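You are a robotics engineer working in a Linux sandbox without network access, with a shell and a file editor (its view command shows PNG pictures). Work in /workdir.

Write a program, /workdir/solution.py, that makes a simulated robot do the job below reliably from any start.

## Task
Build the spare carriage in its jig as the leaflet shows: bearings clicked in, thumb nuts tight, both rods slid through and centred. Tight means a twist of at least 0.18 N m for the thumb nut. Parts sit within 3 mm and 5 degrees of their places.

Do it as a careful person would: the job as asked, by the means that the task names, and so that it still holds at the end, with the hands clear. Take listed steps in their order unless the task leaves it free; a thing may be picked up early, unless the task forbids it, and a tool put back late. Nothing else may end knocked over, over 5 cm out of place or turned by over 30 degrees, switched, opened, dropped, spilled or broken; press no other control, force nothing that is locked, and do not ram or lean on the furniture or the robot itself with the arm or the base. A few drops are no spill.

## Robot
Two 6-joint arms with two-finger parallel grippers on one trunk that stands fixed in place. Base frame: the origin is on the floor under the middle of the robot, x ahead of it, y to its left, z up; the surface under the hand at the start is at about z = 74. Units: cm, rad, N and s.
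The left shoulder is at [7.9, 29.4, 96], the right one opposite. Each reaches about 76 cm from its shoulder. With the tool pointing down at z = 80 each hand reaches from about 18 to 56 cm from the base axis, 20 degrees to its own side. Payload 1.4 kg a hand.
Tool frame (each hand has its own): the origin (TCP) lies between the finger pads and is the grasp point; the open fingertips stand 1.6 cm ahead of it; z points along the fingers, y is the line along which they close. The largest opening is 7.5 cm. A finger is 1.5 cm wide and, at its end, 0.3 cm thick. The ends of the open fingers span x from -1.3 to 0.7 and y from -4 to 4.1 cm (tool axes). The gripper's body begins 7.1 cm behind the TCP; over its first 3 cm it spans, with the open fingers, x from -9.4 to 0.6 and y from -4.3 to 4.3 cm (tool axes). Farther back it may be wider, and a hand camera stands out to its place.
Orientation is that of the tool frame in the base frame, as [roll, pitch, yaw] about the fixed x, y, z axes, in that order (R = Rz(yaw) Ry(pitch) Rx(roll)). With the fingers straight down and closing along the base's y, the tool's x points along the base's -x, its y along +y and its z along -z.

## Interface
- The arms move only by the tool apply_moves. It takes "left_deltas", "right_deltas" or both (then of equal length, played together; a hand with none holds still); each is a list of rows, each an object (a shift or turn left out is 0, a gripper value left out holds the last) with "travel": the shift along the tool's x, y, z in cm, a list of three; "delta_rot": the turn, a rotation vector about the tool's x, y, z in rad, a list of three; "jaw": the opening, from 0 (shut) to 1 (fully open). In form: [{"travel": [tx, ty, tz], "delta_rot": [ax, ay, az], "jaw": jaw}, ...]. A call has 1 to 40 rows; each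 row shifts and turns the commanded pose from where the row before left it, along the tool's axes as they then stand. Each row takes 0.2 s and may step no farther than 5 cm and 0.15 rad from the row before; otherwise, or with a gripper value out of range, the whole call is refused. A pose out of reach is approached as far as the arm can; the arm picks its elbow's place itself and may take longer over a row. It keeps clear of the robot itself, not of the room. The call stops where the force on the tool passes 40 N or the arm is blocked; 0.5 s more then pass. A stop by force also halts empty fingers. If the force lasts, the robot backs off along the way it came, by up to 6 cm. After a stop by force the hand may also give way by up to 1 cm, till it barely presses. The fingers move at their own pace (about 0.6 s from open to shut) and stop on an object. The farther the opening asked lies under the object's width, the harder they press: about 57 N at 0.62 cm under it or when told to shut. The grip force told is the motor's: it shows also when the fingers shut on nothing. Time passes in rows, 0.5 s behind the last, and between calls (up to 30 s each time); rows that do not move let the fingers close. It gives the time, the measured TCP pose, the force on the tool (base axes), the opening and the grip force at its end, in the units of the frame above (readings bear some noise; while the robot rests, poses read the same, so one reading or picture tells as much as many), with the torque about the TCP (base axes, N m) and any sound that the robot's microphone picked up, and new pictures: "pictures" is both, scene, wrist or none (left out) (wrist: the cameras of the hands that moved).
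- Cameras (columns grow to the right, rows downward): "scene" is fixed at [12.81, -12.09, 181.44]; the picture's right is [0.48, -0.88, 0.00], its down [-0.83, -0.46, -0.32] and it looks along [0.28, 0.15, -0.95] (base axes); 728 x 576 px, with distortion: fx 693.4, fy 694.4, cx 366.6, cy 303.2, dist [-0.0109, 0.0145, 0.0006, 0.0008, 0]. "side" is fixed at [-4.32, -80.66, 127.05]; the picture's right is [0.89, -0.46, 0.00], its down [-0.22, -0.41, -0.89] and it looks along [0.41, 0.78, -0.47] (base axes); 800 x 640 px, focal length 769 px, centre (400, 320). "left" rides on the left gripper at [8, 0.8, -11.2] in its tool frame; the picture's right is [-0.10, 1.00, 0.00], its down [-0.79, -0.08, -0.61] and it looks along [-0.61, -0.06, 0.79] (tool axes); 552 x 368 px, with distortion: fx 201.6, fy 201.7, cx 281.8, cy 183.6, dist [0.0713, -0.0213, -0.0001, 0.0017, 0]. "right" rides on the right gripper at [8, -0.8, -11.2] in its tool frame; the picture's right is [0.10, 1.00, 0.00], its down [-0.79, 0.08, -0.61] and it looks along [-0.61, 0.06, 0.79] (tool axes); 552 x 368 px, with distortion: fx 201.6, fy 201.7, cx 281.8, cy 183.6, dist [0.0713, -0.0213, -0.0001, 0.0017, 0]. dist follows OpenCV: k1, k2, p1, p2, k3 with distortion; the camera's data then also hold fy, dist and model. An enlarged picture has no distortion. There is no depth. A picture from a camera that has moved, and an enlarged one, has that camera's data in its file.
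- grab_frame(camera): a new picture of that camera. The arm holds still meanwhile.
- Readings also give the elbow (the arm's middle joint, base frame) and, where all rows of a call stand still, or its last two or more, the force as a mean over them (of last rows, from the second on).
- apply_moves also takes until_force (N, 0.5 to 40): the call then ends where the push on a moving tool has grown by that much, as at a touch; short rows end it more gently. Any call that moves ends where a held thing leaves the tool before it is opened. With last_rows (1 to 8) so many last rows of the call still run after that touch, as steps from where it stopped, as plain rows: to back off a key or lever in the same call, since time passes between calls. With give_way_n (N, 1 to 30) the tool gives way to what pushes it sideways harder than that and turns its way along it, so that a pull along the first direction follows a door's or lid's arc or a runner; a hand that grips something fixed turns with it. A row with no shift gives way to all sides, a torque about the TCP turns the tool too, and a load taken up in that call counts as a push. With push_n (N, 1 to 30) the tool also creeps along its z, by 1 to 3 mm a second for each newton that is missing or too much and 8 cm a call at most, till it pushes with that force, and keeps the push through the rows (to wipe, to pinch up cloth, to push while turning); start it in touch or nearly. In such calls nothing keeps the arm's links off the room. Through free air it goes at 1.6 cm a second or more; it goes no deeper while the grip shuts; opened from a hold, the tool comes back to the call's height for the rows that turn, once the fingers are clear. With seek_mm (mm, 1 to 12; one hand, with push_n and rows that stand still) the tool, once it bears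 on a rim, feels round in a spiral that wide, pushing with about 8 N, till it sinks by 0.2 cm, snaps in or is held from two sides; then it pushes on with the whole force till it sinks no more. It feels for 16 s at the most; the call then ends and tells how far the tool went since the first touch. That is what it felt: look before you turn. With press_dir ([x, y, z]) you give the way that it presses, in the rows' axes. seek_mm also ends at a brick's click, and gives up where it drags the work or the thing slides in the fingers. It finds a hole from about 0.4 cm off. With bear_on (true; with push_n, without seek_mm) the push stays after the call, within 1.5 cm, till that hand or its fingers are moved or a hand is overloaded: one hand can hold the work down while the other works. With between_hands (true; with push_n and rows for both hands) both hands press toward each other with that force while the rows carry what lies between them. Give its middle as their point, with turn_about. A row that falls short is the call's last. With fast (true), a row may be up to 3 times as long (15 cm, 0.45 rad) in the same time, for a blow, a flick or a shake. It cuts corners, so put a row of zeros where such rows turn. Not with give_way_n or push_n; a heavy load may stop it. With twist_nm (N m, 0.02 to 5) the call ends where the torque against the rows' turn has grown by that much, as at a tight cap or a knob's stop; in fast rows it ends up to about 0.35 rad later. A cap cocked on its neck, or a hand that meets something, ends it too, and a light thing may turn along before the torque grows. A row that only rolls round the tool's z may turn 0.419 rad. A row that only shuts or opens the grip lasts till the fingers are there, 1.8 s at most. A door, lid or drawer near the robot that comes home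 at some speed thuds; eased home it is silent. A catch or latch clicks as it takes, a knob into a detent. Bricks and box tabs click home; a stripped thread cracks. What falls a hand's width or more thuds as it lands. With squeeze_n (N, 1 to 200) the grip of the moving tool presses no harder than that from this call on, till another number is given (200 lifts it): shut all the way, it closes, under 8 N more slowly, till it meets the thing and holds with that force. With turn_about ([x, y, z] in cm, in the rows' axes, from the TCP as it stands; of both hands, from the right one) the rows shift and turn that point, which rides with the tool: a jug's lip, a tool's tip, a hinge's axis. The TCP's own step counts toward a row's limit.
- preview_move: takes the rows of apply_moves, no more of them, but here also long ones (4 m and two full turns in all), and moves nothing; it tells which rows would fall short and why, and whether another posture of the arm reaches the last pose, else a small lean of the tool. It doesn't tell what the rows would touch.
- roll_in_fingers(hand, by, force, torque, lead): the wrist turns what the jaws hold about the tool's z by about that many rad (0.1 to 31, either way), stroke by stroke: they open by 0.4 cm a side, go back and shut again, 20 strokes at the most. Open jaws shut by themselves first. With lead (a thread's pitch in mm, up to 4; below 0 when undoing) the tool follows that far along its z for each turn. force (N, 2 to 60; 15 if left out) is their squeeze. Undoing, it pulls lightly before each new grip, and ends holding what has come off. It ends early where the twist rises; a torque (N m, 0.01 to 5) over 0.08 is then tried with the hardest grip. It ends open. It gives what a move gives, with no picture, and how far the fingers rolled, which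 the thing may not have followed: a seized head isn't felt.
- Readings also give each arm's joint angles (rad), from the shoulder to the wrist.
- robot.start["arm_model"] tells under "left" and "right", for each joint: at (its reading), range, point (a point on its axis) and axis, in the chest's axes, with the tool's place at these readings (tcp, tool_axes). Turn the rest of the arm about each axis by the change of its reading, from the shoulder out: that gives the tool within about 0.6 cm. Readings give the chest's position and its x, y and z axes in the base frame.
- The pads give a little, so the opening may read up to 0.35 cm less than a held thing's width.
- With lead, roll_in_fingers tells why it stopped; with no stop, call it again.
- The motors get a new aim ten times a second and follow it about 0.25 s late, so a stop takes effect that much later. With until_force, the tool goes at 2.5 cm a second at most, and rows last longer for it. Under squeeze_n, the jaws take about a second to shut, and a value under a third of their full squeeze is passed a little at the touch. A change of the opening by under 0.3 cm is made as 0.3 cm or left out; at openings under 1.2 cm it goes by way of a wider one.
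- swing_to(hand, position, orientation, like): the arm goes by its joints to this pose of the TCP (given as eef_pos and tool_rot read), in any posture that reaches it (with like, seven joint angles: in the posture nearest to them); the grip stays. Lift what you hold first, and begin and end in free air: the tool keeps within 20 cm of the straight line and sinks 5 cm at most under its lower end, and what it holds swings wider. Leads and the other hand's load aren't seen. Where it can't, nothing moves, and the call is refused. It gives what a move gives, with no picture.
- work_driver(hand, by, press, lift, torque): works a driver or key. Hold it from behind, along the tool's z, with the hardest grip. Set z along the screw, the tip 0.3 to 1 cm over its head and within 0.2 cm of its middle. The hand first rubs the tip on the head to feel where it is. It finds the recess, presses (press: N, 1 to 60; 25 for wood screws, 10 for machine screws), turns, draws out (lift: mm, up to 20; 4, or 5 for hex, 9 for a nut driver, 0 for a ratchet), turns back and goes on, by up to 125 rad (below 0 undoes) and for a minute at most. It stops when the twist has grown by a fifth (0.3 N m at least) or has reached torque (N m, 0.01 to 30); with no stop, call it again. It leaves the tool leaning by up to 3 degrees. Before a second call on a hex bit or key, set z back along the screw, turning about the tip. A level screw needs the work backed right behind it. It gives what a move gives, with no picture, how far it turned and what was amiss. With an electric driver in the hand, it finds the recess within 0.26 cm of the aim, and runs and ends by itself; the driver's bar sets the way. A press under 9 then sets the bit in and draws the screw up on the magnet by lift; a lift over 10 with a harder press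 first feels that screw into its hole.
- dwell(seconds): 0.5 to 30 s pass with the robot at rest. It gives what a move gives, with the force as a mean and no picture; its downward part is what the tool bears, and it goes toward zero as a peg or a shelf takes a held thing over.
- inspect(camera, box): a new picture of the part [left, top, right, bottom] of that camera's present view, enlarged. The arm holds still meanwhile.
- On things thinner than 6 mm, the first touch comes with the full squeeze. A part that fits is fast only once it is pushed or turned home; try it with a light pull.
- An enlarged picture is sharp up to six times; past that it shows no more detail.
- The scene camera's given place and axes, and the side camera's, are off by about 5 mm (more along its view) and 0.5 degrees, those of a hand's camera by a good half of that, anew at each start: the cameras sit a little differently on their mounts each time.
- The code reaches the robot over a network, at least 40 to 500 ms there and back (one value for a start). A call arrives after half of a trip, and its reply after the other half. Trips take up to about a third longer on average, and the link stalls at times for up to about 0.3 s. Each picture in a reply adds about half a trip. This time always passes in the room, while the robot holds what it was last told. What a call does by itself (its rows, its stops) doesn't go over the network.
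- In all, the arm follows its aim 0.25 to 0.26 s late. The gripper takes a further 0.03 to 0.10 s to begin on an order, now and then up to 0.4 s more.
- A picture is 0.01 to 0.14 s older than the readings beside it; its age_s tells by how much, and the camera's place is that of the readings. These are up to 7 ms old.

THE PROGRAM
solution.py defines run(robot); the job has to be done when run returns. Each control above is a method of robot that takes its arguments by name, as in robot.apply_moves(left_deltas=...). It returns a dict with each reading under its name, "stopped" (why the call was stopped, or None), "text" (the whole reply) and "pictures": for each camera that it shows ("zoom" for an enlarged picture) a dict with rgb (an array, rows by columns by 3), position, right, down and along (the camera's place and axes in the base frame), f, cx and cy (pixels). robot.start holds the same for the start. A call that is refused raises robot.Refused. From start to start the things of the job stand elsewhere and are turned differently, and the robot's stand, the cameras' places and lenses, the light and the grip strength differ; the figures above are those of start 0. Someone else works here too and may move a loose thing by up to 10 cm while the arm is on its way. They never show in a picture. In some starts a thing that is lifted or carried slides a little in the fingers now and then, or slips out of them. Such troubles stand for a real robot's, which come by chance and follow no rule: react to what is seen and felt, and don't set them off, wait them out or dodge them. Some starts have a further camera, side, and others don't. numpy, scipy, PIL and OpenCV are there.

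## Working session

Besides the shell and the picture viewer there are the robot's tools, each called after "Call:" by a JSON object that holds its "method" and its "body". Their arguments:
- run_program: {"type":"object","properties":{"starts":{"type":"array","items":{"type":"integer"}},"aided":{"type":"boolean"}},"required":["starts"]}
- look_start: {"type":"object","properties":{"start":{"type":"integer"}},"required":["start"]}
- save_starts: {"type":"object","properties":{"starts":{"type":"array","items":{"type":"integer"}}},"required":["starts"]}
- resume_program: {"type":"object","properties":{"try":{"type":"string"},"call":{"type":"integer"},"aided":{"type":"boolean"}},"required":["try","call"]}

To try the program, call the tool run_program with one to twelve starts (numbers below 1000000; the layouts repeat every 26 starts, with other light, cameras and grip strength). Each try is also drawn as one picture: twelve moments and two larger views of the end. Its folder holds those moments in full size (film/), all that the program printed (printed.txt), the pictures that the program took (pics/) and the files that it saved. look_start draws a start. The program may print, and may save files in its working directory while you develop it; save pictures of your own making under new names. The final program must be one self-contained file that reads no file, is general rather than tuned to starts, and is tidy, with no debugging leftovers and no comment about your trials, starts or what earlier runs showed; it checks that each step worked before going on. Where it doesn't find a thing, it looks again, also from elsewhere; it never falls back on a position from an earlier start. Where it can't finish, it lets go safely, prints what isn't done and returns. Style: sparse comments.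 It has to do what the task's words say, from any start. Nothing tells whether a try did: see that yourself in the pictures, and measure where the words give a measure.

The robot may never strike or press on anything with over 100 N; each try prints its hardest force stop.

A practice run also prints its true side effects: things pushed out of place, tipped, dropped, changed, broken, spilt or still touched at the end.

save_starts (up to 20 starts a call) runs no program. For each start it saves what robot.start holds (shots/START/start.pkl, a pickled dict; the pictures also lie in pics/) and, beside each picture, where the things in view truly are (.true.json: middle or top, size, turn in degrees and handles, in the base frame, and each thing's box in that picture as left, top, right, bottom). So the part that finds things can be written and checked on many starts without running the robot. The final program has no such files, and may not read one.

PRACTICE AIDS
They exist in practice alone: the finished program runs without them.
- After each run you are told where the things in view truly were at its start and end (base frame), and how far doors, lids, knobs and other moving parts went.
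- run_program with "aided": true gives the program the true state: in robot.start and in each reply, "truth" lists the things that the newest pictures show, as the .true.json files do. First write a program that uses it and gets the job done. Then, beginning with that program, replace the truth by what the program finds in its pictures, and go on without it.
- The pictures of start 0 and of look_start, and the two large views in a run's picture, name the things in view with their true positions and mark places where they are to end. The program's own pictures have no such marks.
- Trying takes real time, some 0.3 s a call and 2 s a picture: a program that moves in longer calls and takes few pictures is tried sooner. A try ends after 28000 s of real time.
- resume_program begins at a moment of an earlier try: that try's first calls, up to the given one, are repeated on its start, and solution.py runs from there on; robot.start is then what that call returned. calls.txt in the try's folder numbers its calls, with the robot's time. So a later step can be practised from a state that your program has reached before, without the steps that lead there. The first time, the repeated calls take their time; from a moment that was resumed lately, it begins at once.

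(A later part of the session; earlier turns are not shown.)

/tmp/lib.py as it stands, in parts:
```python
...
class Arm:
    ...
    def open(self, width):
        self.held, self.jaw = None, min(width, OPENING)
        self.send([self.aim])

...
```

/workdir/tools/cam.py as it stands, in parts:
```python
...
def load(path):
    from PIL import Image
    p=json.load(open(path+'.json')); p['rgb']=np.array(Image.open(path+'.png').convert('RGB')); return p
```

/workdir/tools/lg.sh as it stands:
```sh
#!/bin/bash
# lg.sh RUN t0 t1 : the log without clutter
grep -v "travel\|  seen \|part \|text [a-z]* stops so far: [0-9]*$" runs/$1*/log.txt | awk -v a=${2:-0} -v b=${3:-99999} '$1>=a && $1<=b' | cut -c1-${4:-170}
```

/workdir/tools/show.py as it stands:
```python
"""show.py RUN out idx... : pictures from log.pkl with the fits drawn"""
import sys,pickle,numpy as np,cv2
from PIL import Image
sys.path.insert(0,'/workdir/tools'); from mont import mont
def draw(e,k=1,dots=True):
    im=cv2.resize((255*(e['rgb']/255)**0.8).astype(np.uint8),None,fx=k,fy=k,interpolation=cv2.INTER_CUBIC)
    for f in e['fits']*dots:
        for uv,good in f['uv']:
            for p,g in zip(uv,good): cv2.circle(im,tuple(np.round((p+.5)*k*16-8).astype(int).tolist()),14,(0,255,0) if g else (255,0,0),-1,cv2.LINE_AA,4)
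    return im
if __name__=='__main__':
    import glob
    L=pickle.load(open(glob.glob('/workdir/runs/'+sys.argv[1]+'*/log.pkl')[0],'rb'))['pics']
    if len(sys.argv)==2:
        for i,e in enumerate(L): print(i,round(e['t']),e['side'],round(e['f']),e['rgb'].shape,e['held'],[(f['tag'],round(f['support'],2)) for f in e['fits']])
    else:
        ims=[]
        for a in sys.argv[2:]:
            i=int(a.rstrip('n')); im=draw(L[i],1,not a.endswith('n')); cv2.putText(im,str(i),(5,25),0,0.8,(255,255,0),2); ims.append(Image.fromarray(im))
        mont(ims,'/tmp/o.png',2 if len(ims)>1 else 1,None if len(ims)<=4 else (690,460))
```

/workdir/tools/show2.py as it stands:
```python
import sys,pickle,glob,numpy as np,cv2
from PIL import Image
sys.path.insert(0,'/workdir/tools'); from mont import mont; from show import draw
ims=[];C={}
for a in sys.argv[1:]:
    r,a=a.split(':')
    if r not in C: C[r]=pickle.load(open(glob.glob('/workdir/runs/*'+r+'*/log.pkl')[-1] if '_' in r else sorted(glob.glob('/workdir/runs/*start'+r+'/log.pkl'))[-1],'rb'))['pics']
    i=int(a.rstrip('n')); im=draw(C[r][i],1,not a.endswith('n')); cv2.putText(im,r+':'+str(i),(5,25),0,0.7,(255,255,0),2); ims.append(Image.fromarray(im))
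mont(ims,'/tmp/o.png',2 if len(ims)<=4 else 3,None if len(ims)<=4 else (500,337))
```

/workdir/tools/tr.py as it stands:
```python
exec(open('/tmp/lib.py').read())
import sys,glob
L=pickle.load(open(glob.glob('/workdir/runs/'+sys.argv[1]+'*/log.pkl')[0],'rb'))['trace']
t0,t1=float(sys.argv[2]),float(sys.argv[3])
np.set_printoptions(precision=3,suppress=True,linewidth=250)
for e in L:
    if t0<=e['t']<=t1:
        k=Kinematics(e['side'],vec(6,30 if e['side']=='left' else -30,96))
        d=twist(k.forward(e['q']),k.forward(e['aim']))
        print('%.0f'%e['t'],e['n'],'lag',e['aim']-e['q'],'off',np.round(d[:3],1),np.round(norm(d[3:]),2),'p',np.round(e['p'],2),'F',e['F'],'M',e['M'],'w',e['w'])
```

```bash
cd /workdir; tools/lg.sh 017_start2012 1098 2600 200 | grep -v "sight" | sed 's/stopped in row/SIR/; s/the commanded pose is now the measured one//' | head -290
```

```text
  1098 c686 regrip [-0.09 -0.09  0.  ] 2.43
  1106 c687 turn -2.45 False did [-0.01 -0.   -2.44] at [-0.24 -0.08 -0.21] [-0.03, 0.14, 0.11] 2.43
  1117 c691 seen at nut [0.92 0.57 0.43] 103 [-0.29 -0.09  0.44  1.46 -0.    1.9 ]
  1121 c694 regrip [ 0.17 -0.16  0.54] 2.46
  1128 c695 turn -2.45 False did [-0.02  0.01 -2.44] at [-0.39 -0.15 -0.28] [0.03, 0.15, 0.11] 2.46
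  1138 c699 seen at nut [0.91 0.32 0.88] 102 [-0.24 -0.11  0.36  1.5   0.19  1.71]
  1141 c701 regrip [-0.1  -0.09  0.02] 2.46
  1149 c702 turn -2.45 False did [-0.01 -0.   -2.44] at [-0.37 -0.04 -0.08] [-0.02, 0.11, 0.13] 2.46
  1159 c706 seen at nut [0.76 0.2  0.87] 97 [-0.27 -0.    0.28  1.94  0.05 -1.7 ]
  1164 c709 regrip [ 0.06 -0.16  0.1 ] 2.43
  1173 c710 turn -2.45 False did [-0.02  0.01 -2.44] at [-0.18 -0.12 -0.23] [0.04, 0.17, 0.14] 2.40
  1183 c714 seen at nut [0.89 0.92 0.41] 103 [-0.17 -0.14  0.34  1.55  0.02  2.24]
  1186 c716 regrip [-0.04 -0.09 -0.02] 2.48
  1194 c717 turn -2.45 False did [-0.   -0.   -2.44] at [-0.01 -0.12 -0.17] [0.02, 0.15, 0.15] 2.46
  1206 c721 seen at nut [0.94 0.23 0.94] 99 [-0.14 -0.18  0.28  1.34  0.31 -2.42]
  1209 c723 regrip [0.03 0.02 0.26] 2.46
  1218 c724 turn -2.45 False did [-0.01  0.01 -2.43] at [-0.17 -0.05 -0.3 ] [0.03, 0.16, 0.1] 2.46
  1228 c728 seen at nut [0.87 0.28 0.89] 103 [-0.25 -0.12  0.21  1.63  0.28 -1.65]
  1231 c730 regrip [ 0.23 -0.07  0.35] 2.43
  1240 c731 turn -2.45 False did [-0.03 -0.   -2.43] at [-0.43 -0.22 -0.11] [0.04, 0.18, 0.12] 2.43
  1250 c735 seen at nut [0.85 0.29 0.37] 105 [-0.31 -0.1   0.18  1.68  0.37 -1.22]
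  1255 c738 regrip [ 0.28 -0.18  0.68] 2.48
  1271 c752 tighten [0.11 0.1  0.08 0.1  0.13 0.13 0.09 0.13 0.14 0.14 0.13 0.16 0.15 0.14]
  1277 c753 turn -1.91 False did [-0.02  0.   -1.89] at [-0.45 -0.3  -0.07] [-0.02, 0.21, 0.07] 2.48
  1287 c757 seen at nut [0.86 0.18 0.93] 90 [-0.28 -0.04  0.06  2.03 -0.15  0.79]
  1290 c759 regrip [ 0.13 -0.12  0.38] 2.43
  1306 c773 tighten [0.09 0.12 0.09 0.13 0.14 0.14 0.15 0.11 0.14 0.13 0.17 0.19 0.17 0.17]
  1312 c774 turn -1.91 False did [-0.02  0.01 -1.89] at [-0.57 -0.35 -0.05] [0.0, 0.14, 0.15] 2.43
  1322 c778 seen at nut [0.86 0.14 0.3 ] 74 [-0.3   0.1  -0.01  2.12  0.01 -1.03]
  1326 c781 regrip [-0.01 -0.2   0.09] 2.46
  1343 c795 tighten [0.12 0.12 0.1  0.09 0.12 0.13 0.11 0.15 0.13 0.12 0.13 0.14 0.15 0.12]
  1348 c796 turn -1.90 False did [-0.02  0.01 -1.89] at [-0.44 -0.29 -0.05] [-0.04, 0.15, 0.11] 2.46
  1359 c800 seen at nut [0.85 0.52 0.36] 107 [-0.28 -0.12  0.09  1.19  0.25 -1.34]
  1363 c803 regrip [-0.06 -0.11 -0.31] 2.46
  1379 c817 tighten [0.08 0.05 0.1  0.14 0.1  0.11 0.11 0.12 0.11 0.12 0.14 0.14 0.14 0.15]
  1385 c818 turn -1.91 False did [-0.01 -0.01 -1.89] at [-0.15 -0.25 -0.04] [-0.08, 0.18, 0.06] 2.46
  1395 c822 seen at nut [0.86 0.28 0.87] 106 [-0.19 -0.11  0.04  1.57  0.27 -1.77]
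  1398 c824 regrip [ 0.07 -0.16  0.38] 2.43
  1414 c838 tighten [0.06 0.05 0.11 0.06 0.05 0.12 0.11 0.13 0.15 0.09 0.11 0.13 0.15 0.17]
  1420 c839 turn -1.90 False did [-0.02  0.01 -1.88] at [-0.52 -0.33 -0.1 ] [0.01, 0.13, 0.1] 2.43
  1430 c843 seen at nut [0.83 0.17 0.76] 78 [-0.24  0.04 -0.09  2.17  0.53 -0.17]
  1434 c845 regrip [ 0.07 -0.07 -0.22] 2.48
  1450 c859 tighten [0.06 0.11 0.09 0.11 0.16 0.17 0.16 0.1  0.11 0.13 0.15 0.17 0.12 0.16]
  1455 c860 turn -1.90 False did [-0.01 -0.   -1.89] at [-0.32 -0.33 -0.1 ] [-0.07, 0.14, 0.12] 2.48
  1466 c864 seen at nut [0.79 0.25 0.8 ] 90 [-0.25 -0.06 -0.06  1.51  0.14 -0.84]
  1470 c867 regrip [ 0.09 -0.13 -0.06] 2.43
  1487 c881 tighten [0.12 0.13 0.14 0.1  0.14 0.09 0.1  0.1  0.11 0.14 0.16 0.18 0.16 0.2 ]
  1492 c882 turn -1.91 False did [-0.01  0.   -1.88] at [-0.14 -0.48 -0.19] [0.07, 0.19, 0.43] 2.40
  1502 c886 seen at nut [0.87 0.86 0.71] 89 [-0.1  -0.1  -0.04  1.64  0.25  1.32]
  1506 c888 regrip [-0.17 -0.05 -0.02] 2.48
  1518 c898 tighten [0.47 0.34 0.38 0.24 0.24 0.25 0.24 0.3  0.42 0.53]
  1522 c901 CHECKPOINT nut call 901
  1522 c901 plan nut [46.43 11.91 74.65] [-0. -0.  1.] right margin 1.00 merit 2.68 z [ 0.37  0.44 -0.82] y [-0.77  0.64  0.  ]
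  1537 c906 measure nut 0.00 110 [0. 0. 0.] [ 0. -0.  1.]
  1537 c907 plan nut [48.19 20.99 74.98] [-0.13 -0.24  0.96] right margin 1.00 merit 2.08 z [ 0.57  0.52 -0.64] y [-0.67  0.74  0.  ]
  1541 c909 plan nut [47.53 20.83 75.43] [0.56 0.56 0.6 ] right margin None merit 0.50 z [ 0.45  0.45 -0.77] y [-0.71  0.71  0.  ]
  1545 c912 measure nut 0.65 99 [ 0.35  0.42 -0.51] [0.51 0.55 0.66]
  1550 c915 at grip [ 0.07  0.04 -0.02]
  1552 c916 shut 2.48 of 2.60
  1554 c918 held nut 0.73 79 27 [ -0.08   0.01   0.31   0.18 -18.58  -1.41] w 2.48
  1554 c918 stage [45.81  7.3  75.72] [0.25 0.29 0.93]
  1568 c925 plan nut [46.66  8.2  74.65] [0. 0. 1.] left margin 1.00 merit 2.68 z [ 0.5  -0.29 -0.82] y [0.5  0.87 0.  ]
  1582 c929 glimpse 0.46 112 [ 0.59 -0.19 -0.13]
  1582 c929 plan nut [47.19  8.05 74.65] [-0.  0.  1.] left margin 1.00 merit 2.68 z [ 0.5  -0.29 -0.82] y [0.5  0.87 0.  ]
  1587 c932 measure nut 0.98 107 [-0.02  0.07  0.03] [-0.02  0.01  1.  ]
  1593 c936 at grip [-0.03 -0.11  0.12]
  1595 c937 shut 2.43 of 2.60
  1597 c939 held nut 0.96 78 1 [-0.03  0.02 -0.04 -0.78 -1.57  0.38] w 2.43
  1597 c939 CHECKPOINT held call 939
  1603 c942 held nut 0.99 79 1 [-0.01 -0.    0.02 -0.08  0.   -0.24] w 2.43
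  1605 c945 held nut 0.95 80 1 [ 0.01  0.   -0.01 -0.19  0.07 -0.11] w 2.43
  1605 c945 register 0.68 1508 [ 0.02  0.05 -0.09] [ 0.24  0.38 -0.08]
  1605 c945 line up [ 0.19 -0.27  0.51]
  1610 c948 lined [-0.    0.04 -0.04]
  1612 c949 entering (0, 0) [-0.36  0.1   0.02]
  1613 c952 held nut 0.85 84 1 [-0.    0.02 -0.02 -0.96 -1.65  0.87] w 2.43
  1613 c952 register 0.71 1571 [ 0.    0.03 -0.03] [0.01 0.18 0.  ]
  1613 c952 line up [ 0.04 -0.02 -0.07]
  1618 c955 lined [-0.03  0.01 -0.02]
  1620 c956 entering (0, 0) [-0.44  0.12 -0.02]
  1622 c959 held nut 1.00 79 1 [ 0.01 -0.02  0.01  0.75  1.61 -0.82] w 2.43
  1622 c959 register 0.70 1517 [ 0.   -0.05 -0.05] [0.03 0.2  0.01]
  1622 c959 line up [-0.12  0.08 -0.23]
  1629 c964 lined [ 0.12 -0.09  0.45]
  1631 c965 entering (0.13, 0) [ 0.09 -0.01  0.28]
  1633 c968 held nut 0.99 80 1 [-0.01 -0.    0.02  0.18 -1.2  -0.2 ] w 2.43
  1633 c968 register 0.72 1639 [0.19 0.07 0.16] [-0.13  0.28  0.64]
  1633 c968 line up [0.09 0.09 0.36]
  1640 c973 lined [-0.18  0.14 -0.35]
  1643 c974 entering (-0.13, 0) [-0.45 -0.1  -0.02]
  1644 c977 held nut 1.00 79 1 [-0.    0.    0.01 -0.06  0.09  0.08] w 2.43
  1644 c977 register 0.73 1371 [ 0.   -0.03 -0.29] [0.21 0.04 0.02]
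  1644 c977 line up [ 0.09  0.03 -0.29]
  1651 c982 lined [-0.14 -0.   -0.01]
  1654 c983 entering (0, 0.12) [-0.42  0.06 -0.3 ]
  1655 c986 held nut 0.99 79 1 [-0.   -0.    0.01  0.08 -0.06 -0.02] w 2.43
  1655 c986 register 0.71 1610 [ 0.08 -0.07  0.23] [-0.06  0.01  0.16]
  1655 c986 line up [-0.16 -0.04  0.23]
  1662 c991 lined [ 0.26 -0.12  0.73]
  1664 c992 entering (0, -0.12) [ 0.17 -0.2   0.42]
  1667 c993 turn -0.90 False did [-0.   0.  -0.9] at [-0.08 -0.11 -0.19] [0.18, -0.08, 0.1] 2.43
  1672 c996 CHECKPOINT let go call 996
  1672 c996 strokes left 45.00 22.14 -77.86
  1680 c1000 seen at nut [0.7  0.38 0.81] 102 [-0.13 -0.09  0.57  0.42 -0.53  0.41]
  1684 c1002 regrip [0.1  0.04 0.17] 2.48
  1690 c1003 turn -1.75 False did [-0.02 -0.   -1.74] at [-0.12 -0.24 -0.28] [0.0, 0.13, 0.1] 2.48
  1699 c1007 seen at nut [0.8  0.53 0.57] 100 [-0.11 -0.07  0.45  0.67 -0.72 -0.15]
  1704 c1010 regrip [-0.05  0.09 -0.11] 2.46
  1711 c1011 turn -1.75 False did [-0.01 -0.01 -1.74] at [ 0.04 -0.28 -0.24] [0.04, 0.16, 0.12] 2.43
  1719 c1015 seen at nut [0.92 0.53 0.44] 104 [-0.24 -0.15  0.48  0.49 -0.25  0.05]
  1722 c1016 regrip [0.02 0.   0.09] 2.43
  1729 c1017 turn -1.75 False did [-0.02 -0.   -1.74] at [-0.01 -0.3  -0.25] [0.01, 0.12, 0.15] 2.43
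  1738 c1021 seen at nut [0.84 0.5  0.51] 103 [-0.18 -0.13  0.47  0.46 -0.36 -0.08]
  1741 c1023 regrip [-0.01  0.03  0.12] 2.48
  1748 c1024 turn -1.75 False did [-0.01 -0.   -1.74] at [-0.05 -0.28 -0.21] [-0.06, 0.14, 0.13] 2.48
  1756 c1028 seen at nut [0.94 0.58 0.42] 104 [-0.19 -0.16  0.46  0.49 -0.22 -0.14]
  1759 c1030 regrip [ 0.1   0.07 -0.02] 2.46
  1767 c1031 turn -1.75 False did [-0.02 -0.   -1.74] at [ 0.03 -0.28 -0.18] [-0.03, 0.12, 0.12] 2.46
  1776 c1035 seen at nut [0.93 0.42 0.44] 105 [-0.16 -0.16  0.42  0.49 -0.07 -0.36]
  1778 c1036 regrip [-0.03  0.06  0.  ] 2.43
  1784 c1037 turn -1.75 False did [-0.02 -0.   -1.74] at [ 0.01 -0.19 -0.21] [0.03, 0.1, 0.13] 2.43
  1793 c1041 seen at nut [0.91 0.48 0.41] 103 [-0.18 -0.15  0.38  0.55 -0.21 -0.6 ]
  1795 c1042 regrip [-0.08  0.08 -0.07] 2.48
  1802 c1043 turn -1.75 False did [-0.02 -0.   -1.74] at [ 0.12 -0.22 -0.2 ] [0.03, 0.17, 0.12] 2.46
  1811 c1047 seen at nut [0.95 0.46 0.42] 104 [-0.17 -0.16  0.35  0.6  -0.02 -0.28]
  1813 c1048 regrip [-0.01  0.12 -0.14] 2.46
  1819 c1049 turn -1.75 False did [-0.01 -0.   -1.74] at [ 0.04 -0.21 -0.13] [0.01, 0.15, 0.09] 2.46
  1828 c1053 seen at nut [0.88 0.43 0.38] 105 [-0.17 -0.15  0.31  0.64  0.02  0.11]
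  1831 c1055 regrip [-0.13  0.03 -0.12] 2.40
  1838 c1056 turn -1.75 False did [-0.02 -0.   -1.74] at [-0.07 -0.22 -0.21] [-0.04, 0.15, 0.1] 2.40
  1847 c1060 seen at nut [0.88 0.45 0.44] 106 [-0.22 -0.13  0.3   0.57 -0.29 -0.2 ]
  1850 c1062 regrip [0.01 0.06 0.  ] 2.46
  1857 c1063 turn -1.75 False did [-0.02 -0.01 -1.74] at [-0.19 -0.34 -0.2 ] [0.04, 0.19, 0.12] 2.46
  1865 c1067 seen at nut [0.81 0.36 0.53] 100 [-0.28 -0.12  0.25  0.78 -0.53 -0.35]
  1867 c1068 regrip [ 0.12  0.04 -0.01] 2.46
  1875 c1069 turn -1.75 False did [-0.02 -0.01 -1.74] at [-0.23 -0.48 -0.23] [0.03, 0.12, 0.14] 2.46
  1883 c1073 seen at nut [0.84 0.3  0.4 ] 103 [-0.25 -0.09  0.16  0.84 -0.85  0.11]
  1887 c1075 regrip [ 0.04  0.02 -0.08] 2.43
  1903 c1089 tighten [0.13 0.11 0.12 0.12 0.15 0.17 0.12 0.12 0.14 0.1  0.16 0.11 0.17 0.17]
  1908 c1090 turn -1.20 False did [-0.01 -0.01 -1.19] at [ 0.23 -0.45 -0.1 ] [-0.01, 0.14, 0.12] 2.40
  1917 c1094 seen at nut [0.95 0.44 0.41] 103 [-0.1  -0.17  0.24  0.48 -0.04 -0.26]
  1919 c1095 regrip [-0.07  0.09  0.08] 2.46
  1935 c1109 tighten [0.12 0.14 0.1  0.14 0.15 0.13 0.14 0.12 0.13 0.14 0.16 0.14 0.14 0.16]
  1940 c1110 turn -1.20 False did [-0.02 -0.01 -1.19] at [ 0.   -0.22 -0.09] [-0.01, 0.18, 0.12] 2.46
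  1949 c1114 seen at nut [0.92 0.48 0.47] 99 [-0.14 -0.16  0.18  0.51 -0.03  0.11]
  1951 c1115 regrip [ 0.01  0.09 -0.11] 2.48
  1967 c1129 tighten [0.12 0.16 0.13 0.12 0.11 0.14 0.14 0.14 0.13 0.13 0.16 0.15 0.13 0.15]
  1972 c1130 turn -1.20 False did [-0.02 -0.   -1.19] at [ 0.09 -0.26 -0.12] [-0.04, 0.2, 0.13] 2.48
  1980 c1134 seen at nut [0.92 0.39 0.39] 106 [-0.14 -0.17  0.16  0.55  0.03 -0.13]
  1982 c1135 regrip [ 0.02  0.14 -0.02] 2.43
  1999 c1149 tighten [0.13 0.12 0.11 0.14 0.13 0.11 0.15 0.14 0.12 0.15 0.15 0.14 0.14 0.12]
  2004 c1150 turn -1.20 False did [-0.01 -0.01 -1.18] at [ 0.07 -0.17 -0.04] [0.03, 0.13, 0.17] 2.43
  2012 c1154 seen at nut [0.97 0.44 0.46] 104 [-0.14 -0.14  0.08  0.58  0.2  -0.82]
  2014 c1155 regrip [-0.16  0.11 -0.2 ] 2.46
  2031 c1169 tighten [0.16 0.14 0.14 0.13 0.15 0.16 0.14 0.15 0.17 0.13 0.14 0.17 0.16 0.13]
  2036 c1170 turn -1.20 False did [-0.01 -0.01 -1.19] at [ 0.1  -0.17 -0.15] [0.03, 0.13, 0.12] 2.43
  2044 c1174 seen at nut [0.96 0.54 0.41] 99 [-0.09 -0.15  0.15  0.45 -0.07 -0.15]
  2048 c1176 regrip [-0.09  0.11 -0.03] 2.48
  2064 c1190 tighten [0.15 0.14 0.12 0.14 0.11 0.11 0.13 0.15 0.15 0.15 0.16 0.15 0.12 0.12]
  2069 c1191 turn -1.21 False did [-0.01 -0.01 -1.2 ] at [ 0.18 -0.25 -0.09] [0.0, 0.15, 0.13] 2.48
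  2078 c1195 seen at nut [0.94 0.43 0.64] 106 [-0.09 -0.15  0.08  0.5   0.2  -0.42]
  2080 c1196 regrip [-0.12  0.12 -0.16] 2.46
  2096 c1210 tighten [0.14 0.12 0.12 0.14 0.14 0.13 0.13 0.11 0.18 0.15 0.14 0.12 0.15 0.13]
  2101 c1211 turn -1.20 False did [-0.01 -0.01 -1.19] at [ 0.25 -0.19 -0.12] [0.05, 0.16, 0.13] 2.46
  2110 c1215 seen at nut [0.95 0.48 0.48] 103 [-0.04 -0.17  0.04  0.48  0.23 -0.59]
  2114 c1217 regrip [ 0.02  0.14 -0.08] 2.43
  2130 c1231 tighten [0.11 0.11 0.12 0.12 0.11 0.13 0.14 0.12 0.14 0.12 0.1  0.13 0.15 0.16]
  2136 c1232 turn -1.20 False did [-0.01 -0.01 -1.19] at [ 0.2  -0.13 -0.16] [-0.04, 0.14, 0.15] 2.43
  2144 c1236 seen at nut [0.99 0.5  0.36] 100 [-0.03 -0.17  0.03  0.49  0.06  0.01]
  2147 c1238 regrip [-0.05  0.14  0.05] 2.48
  2164 c1252 tighten [0.13 0.15 0.13 0.08 0.07 0.1  0.11 0.16 0.11 0.13 0.14 0.14 0.15 0.16]
  2169 c1253 turn -1.20 False did [-0.01 -0.01 -1.18] at [ 0.14 -0.15 -0.11] [-0.02, 0.13, 0.14] 2.46
  2178 c1257 seen at nut [0.95 0.44 0.51] 106 [-0.07 -0.17  0.01  0.47  0.12 -0.28]
  2180 c1258 regrip [-0.01  0.14 -0.14] 2.46
  2197 c1272 tighten [0.12 0.13 0.11 0.15 0.12 0.16 0.13 0.11 0.13 0.16 0.14 0.12 0.14 0.15]
  2202 c1273 turn -1.20 False did [-0.01 -0.01 -1.2 ] at [ 0.17 -0.22 -0.1 ] [-0.02, 0.12, 0.12] 2.46
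  2211 c1277 seen at nut [0.98 0.47 0.47] 92 [-0.08 -0.17 -0.01  0.63  0.11 -0.53]
  2214 c1279 regrip [ 0.06  0.15 -0.07] 2.40
  2230 c1293 tighten [0.09 0.1  0.08 0.1  0.15 0.15 0.15 0.16 0.17 0.21 0.2  0.24 0.26 0.23]
  2236 c1294 turn -1.21 False did [-0.01  0.01 -1.17] at [ 0.02 -0.18 -0.23] [0.1, 0.19, 0.42] 2.43
  2245 c1298 seen at nut [0.95 0.43 0.52] 85 [-0.19 -0.14 -0.08  0.51  0.04 -0.15]
  2248 c1300 regrip [-0.02  0.08 -0.01] 2.46
  2254 c1305 tighten [0.27 0.3  0.4  0.59 0.58]
  2259 c1308 CHECKPOINT rod call 1308
  2259 c1308 plan rod [ 52.94 -21.52  76.  ] [-0.1   0.99  0.  ] right margin 1.00 merit 2.47 z [-0.06  0.57 -0.82] y [-0.99 -0.1   0.  ]
  2274 c1313 refit rod [0.77 0.77 0.78 0.33 0.46 0.3 ] 624 own 0.89 195 [-0.11  0.3  -0.33  0.13 -0.16  1.55]
  2274 c1313 plan rod [ 52.83 -21.22  76.  ] [-0.13  0.99  0.  ] right margin 1.00 merit 2.45 z [-0.08  0.57 -0.82] y [-0.99 -0.13  0.  ]
  2279 c1316 refit rod [0.73 0.75 0.52 0.74 0.41 0.33] 471 own 0.78 149 [-0.    0.    0.05 -0.03 -0.25 -0.19]
  2284 c1319 at grip [ 0.02 -0.04  0.04]
  2285 c1320 shut 0.68 of 0.80
  2287 c1322   rear 0.00 70.33
  2287 c1322 held rod 0.90 77 1 [-0.07 -0.01 -0.1  -0.59 -1.16  0.53] w 0.68
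  2287 c1322 CHECKPOINT held call 1322
  2291 c1325   rear 0.00 64.89
  2291 c1325 held rod 0.89 76 1 [-0.04 -0.02  0.06 -0.15 -0.26  0.33] w 0.68
  2296 c1330   rear 0.00 62.19
  2296 c1330 held rod 0.66 91 1 [-0.1   0.01  0.01 -0.06 -0.87  0.15] w 0.68
  2296 c1330 register 0.33 83 [-0.11  0.06  0.07] [-0.05 -0.01 -0.  ]
  2301 c1336   rear 0.04 46.32
  2301 c1336 held rod 0.75 88 27 [-0.38 -0.    0.32  0.22 -3.31  0.31] w 0.68
  2301 c1336 register 0.43 51 [-0.08  0.04  0.08] [-0.08  0.03 -0.09]
  2301 c1336 line up [ 0.39 -0.43 -0.32] [-2.98 -0.03 -0.45]
  2308 c1340 lined [-0.04 -0.09 -0.23]
  2310 c1341 entering (0, 0) [-0.28  0.71 -0.18]
  2316 c1348   rear 0.04 31.64
  2316 c1348 held rod 0.77 98 27 [-0.22 -0.06 -0.22  0.31 -2.58  0.37] w 0.68
  2316 c1348 register 0.34 61 [-0.34  0.04  0.07] [-0.02  0.03 -0.04]
  2316 c1348 line up [ 0.27 -0.   -0.54] [-4.2  -0.04 -0.94]
  2323 c1352 lined [-0.24 -0.01 -0.31]
  2325 c1353 entering (0, 0) [-0.29  1.48 -0.2 ]
  2331 c1360   rear -0.04 25.86
  2331 c1360 held rod 0.78 97 1 [-0.09 -0.    0.05  0.03 -0.69  0.03] w 0.68
  2331 c1360 register 0.33 54 [-0.  0.  0.] [-0.    0.06 -0.02]
  2331 c1360 line up [-0.08 -0.35 -0.29] [-0.93 -0.01  0.01]
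  2337 c1364 lined [-0.09 -0.07 -0.13]
  2339 c1365 entering (0.15, 0) [-0.21  1.4  -0.16]
  2345 c1372   rear -0.12 27.63
  2345 c1372 held rod 0.76 120 1 [ 0.14  0.02 -0.02  0.07 -0.96 -0.03] w 0.68
  2345 c1372 register 0.30 46 [-0.  0.  0.] [-0.    0.06 -0.02]
  2345 c1372 line up [ 0.2   0.01 -0.2 ] [-1.06 -0.01 -1.04]
  2351 c1376 lined [-0.12  0.06 -0.07]
  2353 c1377 entering (-0.15, 0) [-0.38  1.56  0.6 ]
  2358 c1384   rear -0.48 46.35
  2358 c1384 held rod 0.77 164 1 [ 0.46  0.05 -0.32 -0.32 -0.23 -0.71] w 0.70
  2358 c1384 register 0.00 6 [-0.  0.  0.] [ 0. -0. -0.]
  2358 c1384 line up [0.34 0.71 0.29] [-0.98 -0.01 -1.16]
  2365 c1388 lined [-0.17  0.54  0.65]
  2368 c1389 entering (0.3, 0) [-0.13  2.06  0.54]
  2373 c1396   rear 0.00 44.75
  2373 c1396 held rod 0.72 167 1 [ 0.09  0.01  0.02 -0.13  0.64 -0.26] w 0.70
  2373 c1396 register 1.00 4 [ 0.   -0.05 -0.17] [ 0.03  0.02 -0.01]
  2373 c1396 line up [0.28 0.23 0.48] [-0.56 -0.   -1.28]
  2379 c1400 lined [-0.    0.49  0.43]
  2382 c1401 entering (-0.3, 0) [-0.16  2.07  0.92]
  2388 c1408   rear -0.32 41.04
  2388 c1408 held rod 0.74 187 1 [ 0.1   0.01  0.    0.12 -1.37  0.02] w 0.70
  2388 c1408 register 0.87 39 [-0.   -0.11  0.02] [ 0.43  0.09 -0.04]
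  2388 c1408 line up [ 0.06  0.07 -0.19] [-1.85 -0.02 -1.12]
  2394 c1412 lined [ 0.35 -0.08  0.11]
  2396 c1413 entering (0, 0.13) [-0.1   1.1   0.38]
  2402 c1420   rear 0.00 43.98
  2402 c1420 held rod 0.71 192 1 [ 0.02  0.01  0.06  0.04 -0.91  0.02] w 0.70
  2402 c1420 register 0.95 20 [ 0.02 -0.05  0.18] [ 0.21  0.02 -0.02]
  2402 c1420 line up [ 0.48 -0.48  0.16] [-0.7  -0.01 -0.08]
  2408 c1424 lined [-0.03 -0.15  0.  ]
  2410 c1425 entering (0, -0.13) [0.21 0.01 0.02]
  2413 c1426 sliding 4 [0.02 0.56 0.01] [0.011, 0.03, -0.026, 0.013, 0.011, 0.01]
  2416 c1427    text right stops so far: 2, the hardest at 40 N | SIR 9 (right hand): the force on the tool passed its limit at 40 N (the readings are from after the stop); the commanded po
  2416 c1428 sliding 6.50 [-0.28  2.52  2.48] [0.001, -0.036, 0.005, -0.035, 0.0, -0.0]
  2418 c1429    text right stops so far: 3, the hardest at 40 N | SIR 3 (right hand): the force on the tool passed its limit at 40 N (the readings are from after the stop); the commanded po
  2418 c1430 sliding 8.60 [0.79 4.68 3.77] [0.001, -0.031, 0.01, -0.031, -0.002, -0.001]
  2420 c1431    text right stops so far: 3, the hardest at 40 N
  2422 c1432    text right stops so far: 4, the hardest at 40 N | SIR 5 (right hand): the force on the tool passed its limit at 40 N (the readings are from after the stop); the commanded po
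  2422 c1433 SETBACK SIR 5 (right hand): the force on the tool passed its limit at 40 N (the readings are from after the stop); 
  2427 c1436    text right stops so far: 5, the hardest at 40 N | SIR 4 (right hand): the force on the tool passed its limit at 40 N (the readings are from after the stop); the commanded po
  2427 c1437 SETBACK SIR 4 (right hand): the force on the tool passed its limit at 40 N (the readings are from after the stop); 
  2432 c1440    text right stops so far: 6, the hardest at 40 N | SIR 4 (right hand): the force on the tool passed its limit at 40 N (the readings are from after the stop); the commanded po
  2432 c1441 SETBACK SIR 4 (right hand): the force on the tool passed its limit at 40 N (the readings are from after the stop); 
  2438 c1444    text right stops so far: 7, the hardest at 40 N | SIR 4 (right hand): the force on the tool passed its limit at 40 N (the readings are from after the stop); the commanded po
  2438 c1445 SETBACK SIR 4 (right hand): the force on the tool passed its limit at 40 N (the readings are from after the stop); 
  2443 c1448    text right stops so far: 8, the hardest at 40 N | SIR 4 (right hand): the force on the tool passed its limit at 40 N (the readings are from after the stop); the commanded po
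  2443 c1449 SETBACK SIR 4 (right hand): the force on the tool passed its limit at 40 N (the readings are from after the stop); 
  2449 c1452    text right stops so far: 9, the hardest at 40 N | SIR 5 (right hand): the force on the tool passed its limit at 40 N (the readings are from after the stop); the commanded po
  2449 c1453 SETBACK SIR 5 (right hand): the force on the tool passed its limit at 40 N (the readings are from after the stop); 
  2455 c1456    text right stops so far: 10, the hardest at 40 N | SIR 5 (right hand): the force on the tool passed its limit at 40 N (the readings are from after the stop); the commanded p
  2455 c1457 SETBACK SIR 5 (right hand): the force on the tool passed its limit at 40 N (the readings are from after the stop); 
  2460 c1460    text right stops so far: 11, the hardest at 40 N | SIR 4 (right hand): the force on the tool passed its limit at 40 N (the readings are from after the stop); the commanded p
  2460 c1461 SETBACK SIR 4 (right hand): the force on the tool passed its limit at 40 N (the readings are from after the stop); 
  2466 c1464    text right stops so far: 11, the hardest at 40 N
  2468 c1465    text right stops so far: 12, the hardest at 40 N | SIR 4 (right hand): the force on the tool passed its limit at 40 N (the readings are from after the stop); the commanded p
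  2468 c1466 SETBACK SIR 4 (right hand): the force on the tool passed its limit at 40 N (the readings are from after the stop); 
  2473 c1469    text right stops so far: 13, the hardest at 40 N | SIR 4 (right hand): the force on the tool passed its limit at 40 N (the readings are from after the stop); the commanded p
  2473 c1470 SETBACK SIR 4 (right hand): the force on the tool passed its limit at 40 N (the readings are from after the stop); 
  2473 c1470 Traceback (most recent call last):
```

```bash
cd /workdir; python3 tools/show.py 017_start2012 | awk '($2>=2287 && $2<=2332) || ($2>=783 && $2<=800) || ($2>=682 && $2<=707)'; tools/lg.sh 017_start2012 2285 2300;  tools/lg.sh 017_start2012 678 700;  tools/lg.sh 017_start2012 786 796
```

```text
125 682 right 426 (372, 552, 3) spacer [('sight', 0.86)]
126 682 right 1214 (372, 552, 3) spacer [('held', 0.77)]
127 685 right 1214 (372, 552, 3) spacer [('held', 0.8), ('reg', 0.71)]
128 685 right 615 (372, 552, 3) spacer [('reg', 0.71)]
129 688 right 1214 (372, 552, 3) spacer [('held', 0.71), ('reg', 0.74)]
130 688 right 631 (372, 552, 3) spacer [('reg', 0.74)]
131 691 right 869 (372, 552, 3) spacer [('held', 0.85), ('reg', 0.45)]
132 691 right 490 (372, 552, 3) spacer [('reg', 0.45)]
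133 706 right 1216 (372, 552, 3) None [('seated', 0.92)]
134 706 right 403 (372, 552, 3) None [('sight', 0.57)]
135 706 right 1216 (372, 552, 3) None [('seated', 0.95)]
148 786 right 1214 (372, 552, 3) cover [('held', 0.98)]
149 792 right 413 (372, 552, 3) cover [('sight', 0.47)]
150 792 right 1214 (372, 552, 3) cover [('held', 0.97)]
151 795 right 1214 (372, 552, 3) cover [('held', 0.74), ('reg', 0.21)]
152 795 right 648 (372, 552, 3) cover [('reg', 0.21)]
153 797 right 1213 (372, 552, 3) cover [('held', 0.97), ('reg', 0.2)]
154 797 right 662 (372, 552, 3) cover [('reg', 0.2)]
155 800 right 1214 (372, 552, 3) cover [('held', 0.96), ('reg', 0.21)]
156 800 right 674 (372, 552, 3) cover [('reg', 0.21)]
270 2287 right 392 (372, 552, 3) rod [('held', 0.9)]
271 2291 right 835 (372, 552, 3) rod [('sight', 0.4)]
272 2291 right 382 (372, 552, 3) rod [('held', 0.89)]
273 2296 right 1214 (372, 552, 3) rod [('held', 0.66), ('reg', 0.33)]
274 2296 right 1120 (372, 552, 3) rod [('reg', 0.33)]
275 2296 right 384 (372, 552, 3) rod [('held', 0.66)]
276 2301 right 1214 (372, 552, 3) rod [('held', 0.75), ('reg', 0.43)]
277 2301 right 1098 (372, 552, 3) rod [('reg', 0.43)]
278 2301 right 382 (372, 552, 3) rod [('held', 0.75)]
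279 2316 right 1214 (372, 552, 3) rod [('held', 0.77), ('reg', 0.34)]
280 2316 right 1120 (372, 552, 3) rod [('reg', 0.34)]
281 2316 right 381 (372, 552, 3) rod [('held', 0.77)]
282 2331 right 1214 (372, 552, 3) rod [('held', 0.78), ('reg', 0.33)]
283 2331 right 1089 (372, 552, 3) rod [('reg', 0.33)]
284 2331 right 369 (372, 552, 3) rod [('held', 0.78)]
  2285 c1320 shut 0.68 of 0.80
  2287 c1322   rear 0.00 70.33
  2287 c1322 held rod 0.90 77 1 [-0.07 -0.01 -0.1  -0.59 -1.16  0.53] w 0.68
  2287 c1322 CHECKPOINT held call 1322
  2291 c1324 sight right doubt 0.09 sup 0.40 541 [ 0.24 -0.18 -0.01  0.1   0.11 -0.66]
  2291 c1325   rear 0.00 64.89
  2291 c1325 held rod 0.89 76 1 [-0.04 -0.02  0.06 -0.15 -0.26  0.33] w 0.68
  2296 c1330   rear 0.00 62.19
  2296 c1330 held rod 0.66 91 1 [-0.1   0.01  0.01 -0.06 -0.87  0.15] w 0.68
  2296 c1330 register 0.33 83 [-0.11  0.06  0.07] [-0.05 -0.01 -0.  ]
   678 c424 held spacer 0.83 103 1 [-0.03  0.02  0.02 -0.6  -0.91  0.14] w 1.32
   678 c424 CHECKPOINT held call 424
   682 c426 sight right doubt 0.07 sup 0.86 1229 [-0.   -0.15  0.04  0.19  0.16  0.03]
   682 c427 held spacer 0.77 110 1 [ 0.    0.01 -0.    1.13  0.21 -0.96] w 1.32
   685 c430 held spacer 0.80 110 1 [ 0.   -0.   -0.    0.38  0.17  0.33] w 1.32
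   685 c430 register 0.71 2025 [0.1  0.05 0.01] [ 0.04 -0.42  0.37]
   685 c430 line up [0.9  0.19 1.25]
   688 c433 held spacer 0.71 110 1 [-0.02  0.01  0.03 -0.09 -0.3   0.52] w 1.32
   688 c433 register 0.74 1943 [-0.03 -0.06  0.03] [-0.11 -0.09  0.06]
   688 c433 line up [0.92 0.22 2.12]
   691 c436 held spacer 0.85 73 1 [ 0.02 -0.01 -0.02 -0.37  1.73 -0.22] w 1.32
   691 c436 register 0.45 2265 [-0.01 -0.    0.31] [-0.26  0.12  0.25]
   691 c436 line up [-1.26 -0.65 -0.99]
   697 c440 lined [ 0.01 -0.04  0.01]
   700 c441 entering (0, 0) [0.01 0.07 0.38]
   786 c490 held cover 0.98 346 1 [-0.19 -0.01  0.22  0.34 -0.49 -0.34] w 4.89
   786 c490 CHECKPOINT held call 490
   792 c492 sight right doubt 0.07 sup 0.47 1093 [-0.07  0.28 -0.55  0.69 -0.36  0.54]
   792 c493 held cover 0.97 349 1 [-0.01  0.    0.02  0.01  0.    0.01] w 4.89
   795 c496 held cover 0.74 362 1 [-0.23  0.04  0.05 -0.74 -1.69 -0.43] w 4.89
   795 c496 register 0.21 1904 [-0.11 -0.03  0.05] [0.01 0.17 0.05]
   795 c496 line up [ 0.49 -0.45  0.96]
```

```bash
cd /workdir; python3 tools/show2.py 017_start2012:128 017_start2012:130 017_start2012:132 017_start2012:134 017_start2012:149 017_start2012:152 017_start2012:271 017_start2012:273 017_start2012:274; python3 tools/tr.py 017_start2012 678 707 | cut -c1-220
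```

```text
678 8 lag [ 0.005 -0.037 -0.024  0.017  0.015  0.013] off [0.6 0.8 2.5] 0.05 p [42.96  7.45 79.54] F [0.3, -0.6, -4.6] M [0.09, 0.01, 0.08] w 1.32
682 12 lag [-0.003  0.032 -0.055  0.032 -0.017 -0.01 ] off [ 0.1  0.1 -0.3] 0.02 p [59.29  1.05 84.28] F [-10.5, -4.8, -1.6] M [-0.02, -0.07, -0.14] w 1.32
685 4 lag [-0.008  0.011  0.018 -0.045 -0.015  0.013] off [ 0.5  0.1 -0.8] 0.03 p [58.79  1.15 81.38] F [3.7, 3.2, 1.7] M [-0.17, 0.01, 0.0] w 1.32
688 5 lag [-0.009 -0.052  0.02  -0.063  0.021 -0.016] off [ 1.8 -0.   3. ] 0.1 p [58.62  1.   80.52] F [8.9, 6.7, -0.8] M [0.01, 0.11, -0.03] w 1.32
691 7 lag [-0.007 -0.043  0.004 -0.018  0.019 -0.012] off [ 1.  -0.3  2.7] 0.06 p [60.75  1.95 83.51] F [7.0, 5.2, -1.8] M [0.07, 0.14, 0.01] w 1.32
694 7 lag [ 0.007 -0.043  0.012 -0.017 -0.016 -0.011] off [0.1 0.8 2.3] 0.06 p [59.54  1.33 81.93] F [6.9, 3.1, -1.8] M [-0.04, 0.0, -0.14] w 1.32
695 2 lag [ 0.007 -0.045  0.02  -0.019 -0.015 -0.016] off [0.1 0.7 2.2] 0.05 p [59.56  1.37 81.99] F [13.0, 7.0, -0.7] M [-0.09, 0.03, -0.12] w 1.32
696 2 lag [ 0.006 -0.046  0.021 -0.018 -0.015 -0.012] off [0.  0.7 2.2] 0.05 p [59.56  1.34 81.98] F [10.8, 5.4, -0.8] M [-0.04, 0.0, -0.12] w 1.32
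697 2 lag [ 0.006 -0.046  0.02  -0.016 -0.015 -0.012] off [0.  0.7 2.2] 0.05 p [59.51  1.32 81.95] F [13.4, 7.7, -1.4] M [-0.09, 0.06, -0.13] w 1.32
700 7 lag [-0.006  0.032  0.011 -0.02  -0.014  0.017] off [-0.2 -0.2 -2.1] 0.03 p [59.51  1.21 81.28] F [1.6, 1.9, 2.7] M [-0.14, 0.02, 0.0] w 1.32
702 10 lag [-0.007  0.045  0.019 -0.039 -0.011  0.013] off [-0.3 -0.4 -2.9] 0.03 p [59.49  1.26 79.53] F [-0.5, 0.5, 4.1] M [-0.19, 0.11, 0.01] w 1.32
704 1 lag [-0.006  0.04   0.001 -0.013 -0.011  0.013] off [-0.3 -0.3 -2.3] 0.03 p [59.5   1.28 78.87] F [0.0, 1.5, 2.5] M [-0.1, 0.05, -0.02] w 2.21
706 8 lag [-0.005 -0.043 -0.024  0.018 -0.012  0.014] off [0.6 0.3 3.2] 0.05 p [59.15  0.95 82.52] F [-0.2, 1.6, -3.8] M [-0.03, -0.17, 0.01] w 2.21
```

View /tmp/o.png

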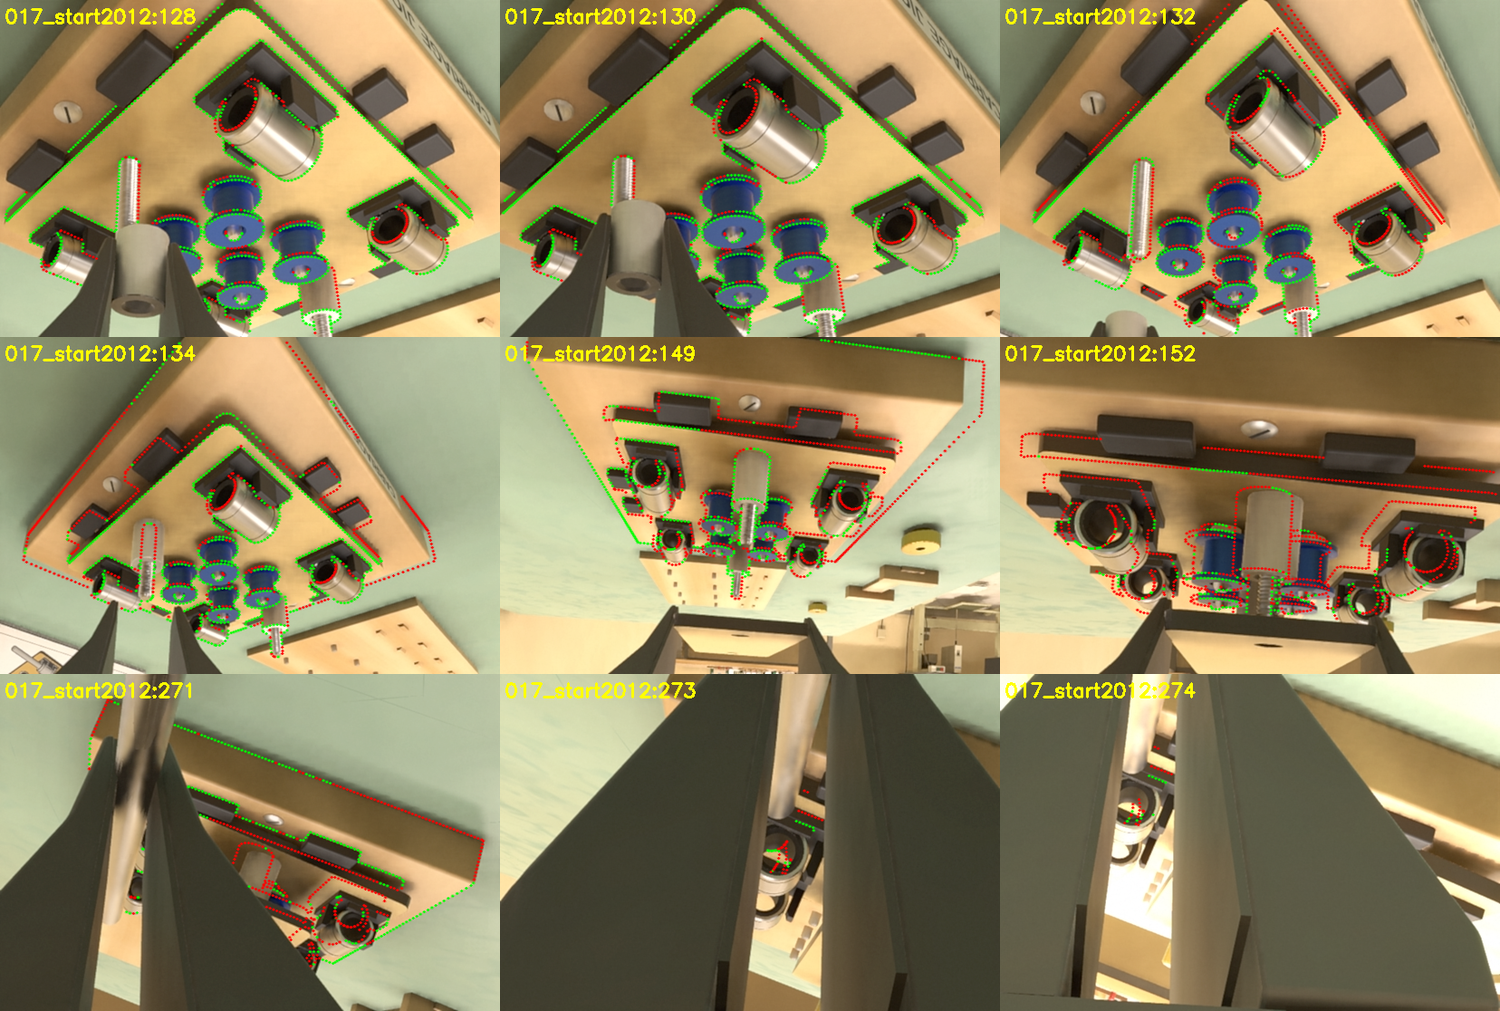

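```bash
cd /workdir; python3 - <<'E'
import pickle,numpy as np
np.set_printoptions(precision=3,suppress=True,linewidth=250)
L=pickle.load(open('runs/017_start2012/log.pkl','rb'))['trace']
prev=None
for e in L:
    if e['side']=='right' and 650<=e['t']<=707:
        dq=e['q']-prev['q'] if prev else 0
        print('%.0f'%e['t'],'%2d'%e['n'],'q',e['q'][1:4],'dq',np.array(dq)[1:4] if prev else 0,'lag',(e['aim']-e['q'])[1:4],'way',e['way'][1:4],'d+',e['drag'][0][1:4],'d-',e['drag'][2][1:4],np.round(e['p'],2))
        prev=e
E
```

```text
663 28 q [0.707 1.572 0.254] dq 0 lag [ 0.029 -0.022 -0.016] way [ 1 -1 -1] d+ [0.03  0.016 0.015] d- [-0.024 -0.019 -0.019] [43.02  7.58 81.33]
666  4 q [0.756 1.597 0.184] dq [ 0.049  0.025 -0.07 ] lag [ 0.031  0.011 -0.019] way [ 1  1 -1] d+ [0.029 0.016 0.015] d- [-0.024 -0.021 -0.017] [42.97  7.61 78.77]
667  2 q [0.771 1.6   0.161] dq [ 0.015  0.003 -0.022] lag [ 0.032  0.012 -0.021] way [ 1  1 -1] d+ [0.03  0.013 0.015] d- [-0.024 -0.021 -0.018] [43.12  7.68 78.14]
669  2 q [0.78  1.611 0.145] dq [ 0.009  0.01  -0.017] lag [ 0.03   0.013 -0.023] way [ 1  1 -1] d+ [0.031 0.012 0.015] d- [-0.024 -0.021 -0.02 ] [43.02  7.56 77.41]
670  2 q [0.782 1.61  0.143] dq [ 0.002 -0.    -0.002] lag [ 0.03   0.013 -0.026] way [ 1  1 -1] d+ [0.031 0.013 0.015] d- [-0.024 -0.021 -0.022] [43.01  7.56 77.31]
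671  2 q [0.783 1.611 0.133] dq [ 0.001  0.001 -0.009] lag [ 0.029  0.012 -0.02 ] way [ 1  1 -1] d+ [0.03  0.013 0.015] d- [-0.024 -0.021 -0.024] [43.12  7.71 77.34]
673  5 q [0.814 1.621 0.101] dq [ 0.031  0.01  -0.032] lag [ 0.03   0.012 -0.026] way [ 1  1 -1] d+ [0.03  0.013 0.015] d- [-0.024 -0.021 -0.022] [42.88  7.65 75.83]
674  2 q [0.815 1.621 0.094] dq [ 0.001 -0.    -0.007] lag [ 0.029  0.012 -0.021] way [ 1  1 -1] d+ [0.03  0.013 0.015] d- [-0.024 -0.021 -0.022] [43.08  7.64 75.83]
676  2 q [0.817 1.621 0.09 ] dq [ 0.002  0.    -0.005] lag [ 0.027  0.012 -0.017] way [ 1  1 -1] d+ [0.03  0.013 0.015] d- [-0.024 -0.021 -0.021] [43.13  7.67 75.76]
678  8 q [0.734 1.586 0.219] dq [-0.082 -0.036  0.13 ] lag [-0.037 -0.024  0.017] way [-1 -1  1] d+ [0.03  0.013 0.015] d- [-0.024 -0.021 -0.021] [42.96  7.45 79.54]
682 12 q [1.124 0.658 0.777] dq [ 0.39  -0.928  0.558] lag [ 0.032 -0.055  0.032] way [ 1 -1  1] d+ [0.03  0.013 0.015] d- [-0.024 -0.021 -0.021] [59.29  1.05 84.28]
685  4 q [1.149 0.725 0.711] dq [ 0.024  0.067 -0.066] lag [ 0.011  0.018 -0.045] way [ 1  1 -1] d+ [0.032 0.013 0.025] d- [-0.024 -0.034 -0.021] [58.79  1.15 81.38]
688  5 q [1.143 0.761 0.678] dq [-0.006  0.036 -0.033] lag [-0.052  0.02  -0.063] way [-1  1 -1] d+ [0.019 0.016 0.025] d- [-0.024 -0.034 -0.036] [58.62  1.   80.52]
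691  7 q [1.118 0.722 0.634] dq [-0.025 -0.039 -0.043] lag [-0.043  0.004 -0.018] way [-1 -1 -1] d+ [0.019 0.019 0.025] d- [-0.041 -0.034 -0.043] [60.75  1.95 83.51]
694  7 q [1.068 0.874 0.56 ] dq [-0.05   0.152 -0.074] lag [-0.043  0.012 -0.017] way [-1  1 -1] d+ [0.019 0.019 0.025] d- [-0.042 -0.012 -0.028] [59.54  1.33 81.93]
695  2 q [1.069 0.871 0.562] dq [ 0.    -0.003  0.002] lag [-0.045  0.02  -0.019] way [-1  1 -1] d+ [0.019 0.015 0.025] d- [-0.043 -0.012 -0.021] [59.56  1.37 81.99]
696  2 q [1.068 0.873 0.562] dq [-0.001  0.001 -0.001] lag [-0.046  0.021 -0.018] way [-1  1 -1] d+ [0.019 0.018 0.025] d- [-0.044 -0.012 -0.021] [59.56  1.34 81.98]
697  2 q [1.067 0.876 0.56 ] dq [-0.001  0.003 -0.002] lag [-0.046  0.02  -0.016] way [-1  1 -1] d+ [0.019 0.02  0.025] d- [-0.045 -0.012 -0.021] [59.51  1.32 81.95]
700  7 q [1.07  0.904 0.53 ] dq [ 0.003  0.028 -0.029] lag [ 0.032  0.011 -0.02 ] way [ 1  1 -1] d+ [0.019 0.02  0.025] d- [-0.046 -0.012 -0.021] [59.51  1.21 81.28]
702 10 q [1.082 0.955 0.461] dq [ 0.013  0.051 -0.07 ] lag [ 0.045  0.019 -0.039] way [ 1  1 -1] d+ [0.019 0.02  0.025] d- [-0.046 -0.012 -0.021] [59.49  1.26 79.53]
704  1 q [1.088 0.972 0.434] dq [ 0.005  0.018 -0.027] lag [ 0.04   0.001 -0.013] way [ 1  1 -1] d+ [0.019 0.02  0.025] d- [-0.046 -0.012 -0.021] [59.5   1.28 78.87]
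706  8 q [1.037 0.909 0.562] dq [-0.051 -0.063  0.129] lag [-0.043 -0.024  0.018] way [-1 -1  1] d+ [0.019 0.02  0.025] d- [-0.046 -0.012 -0.021] [59.15  0.95 82.52]
```

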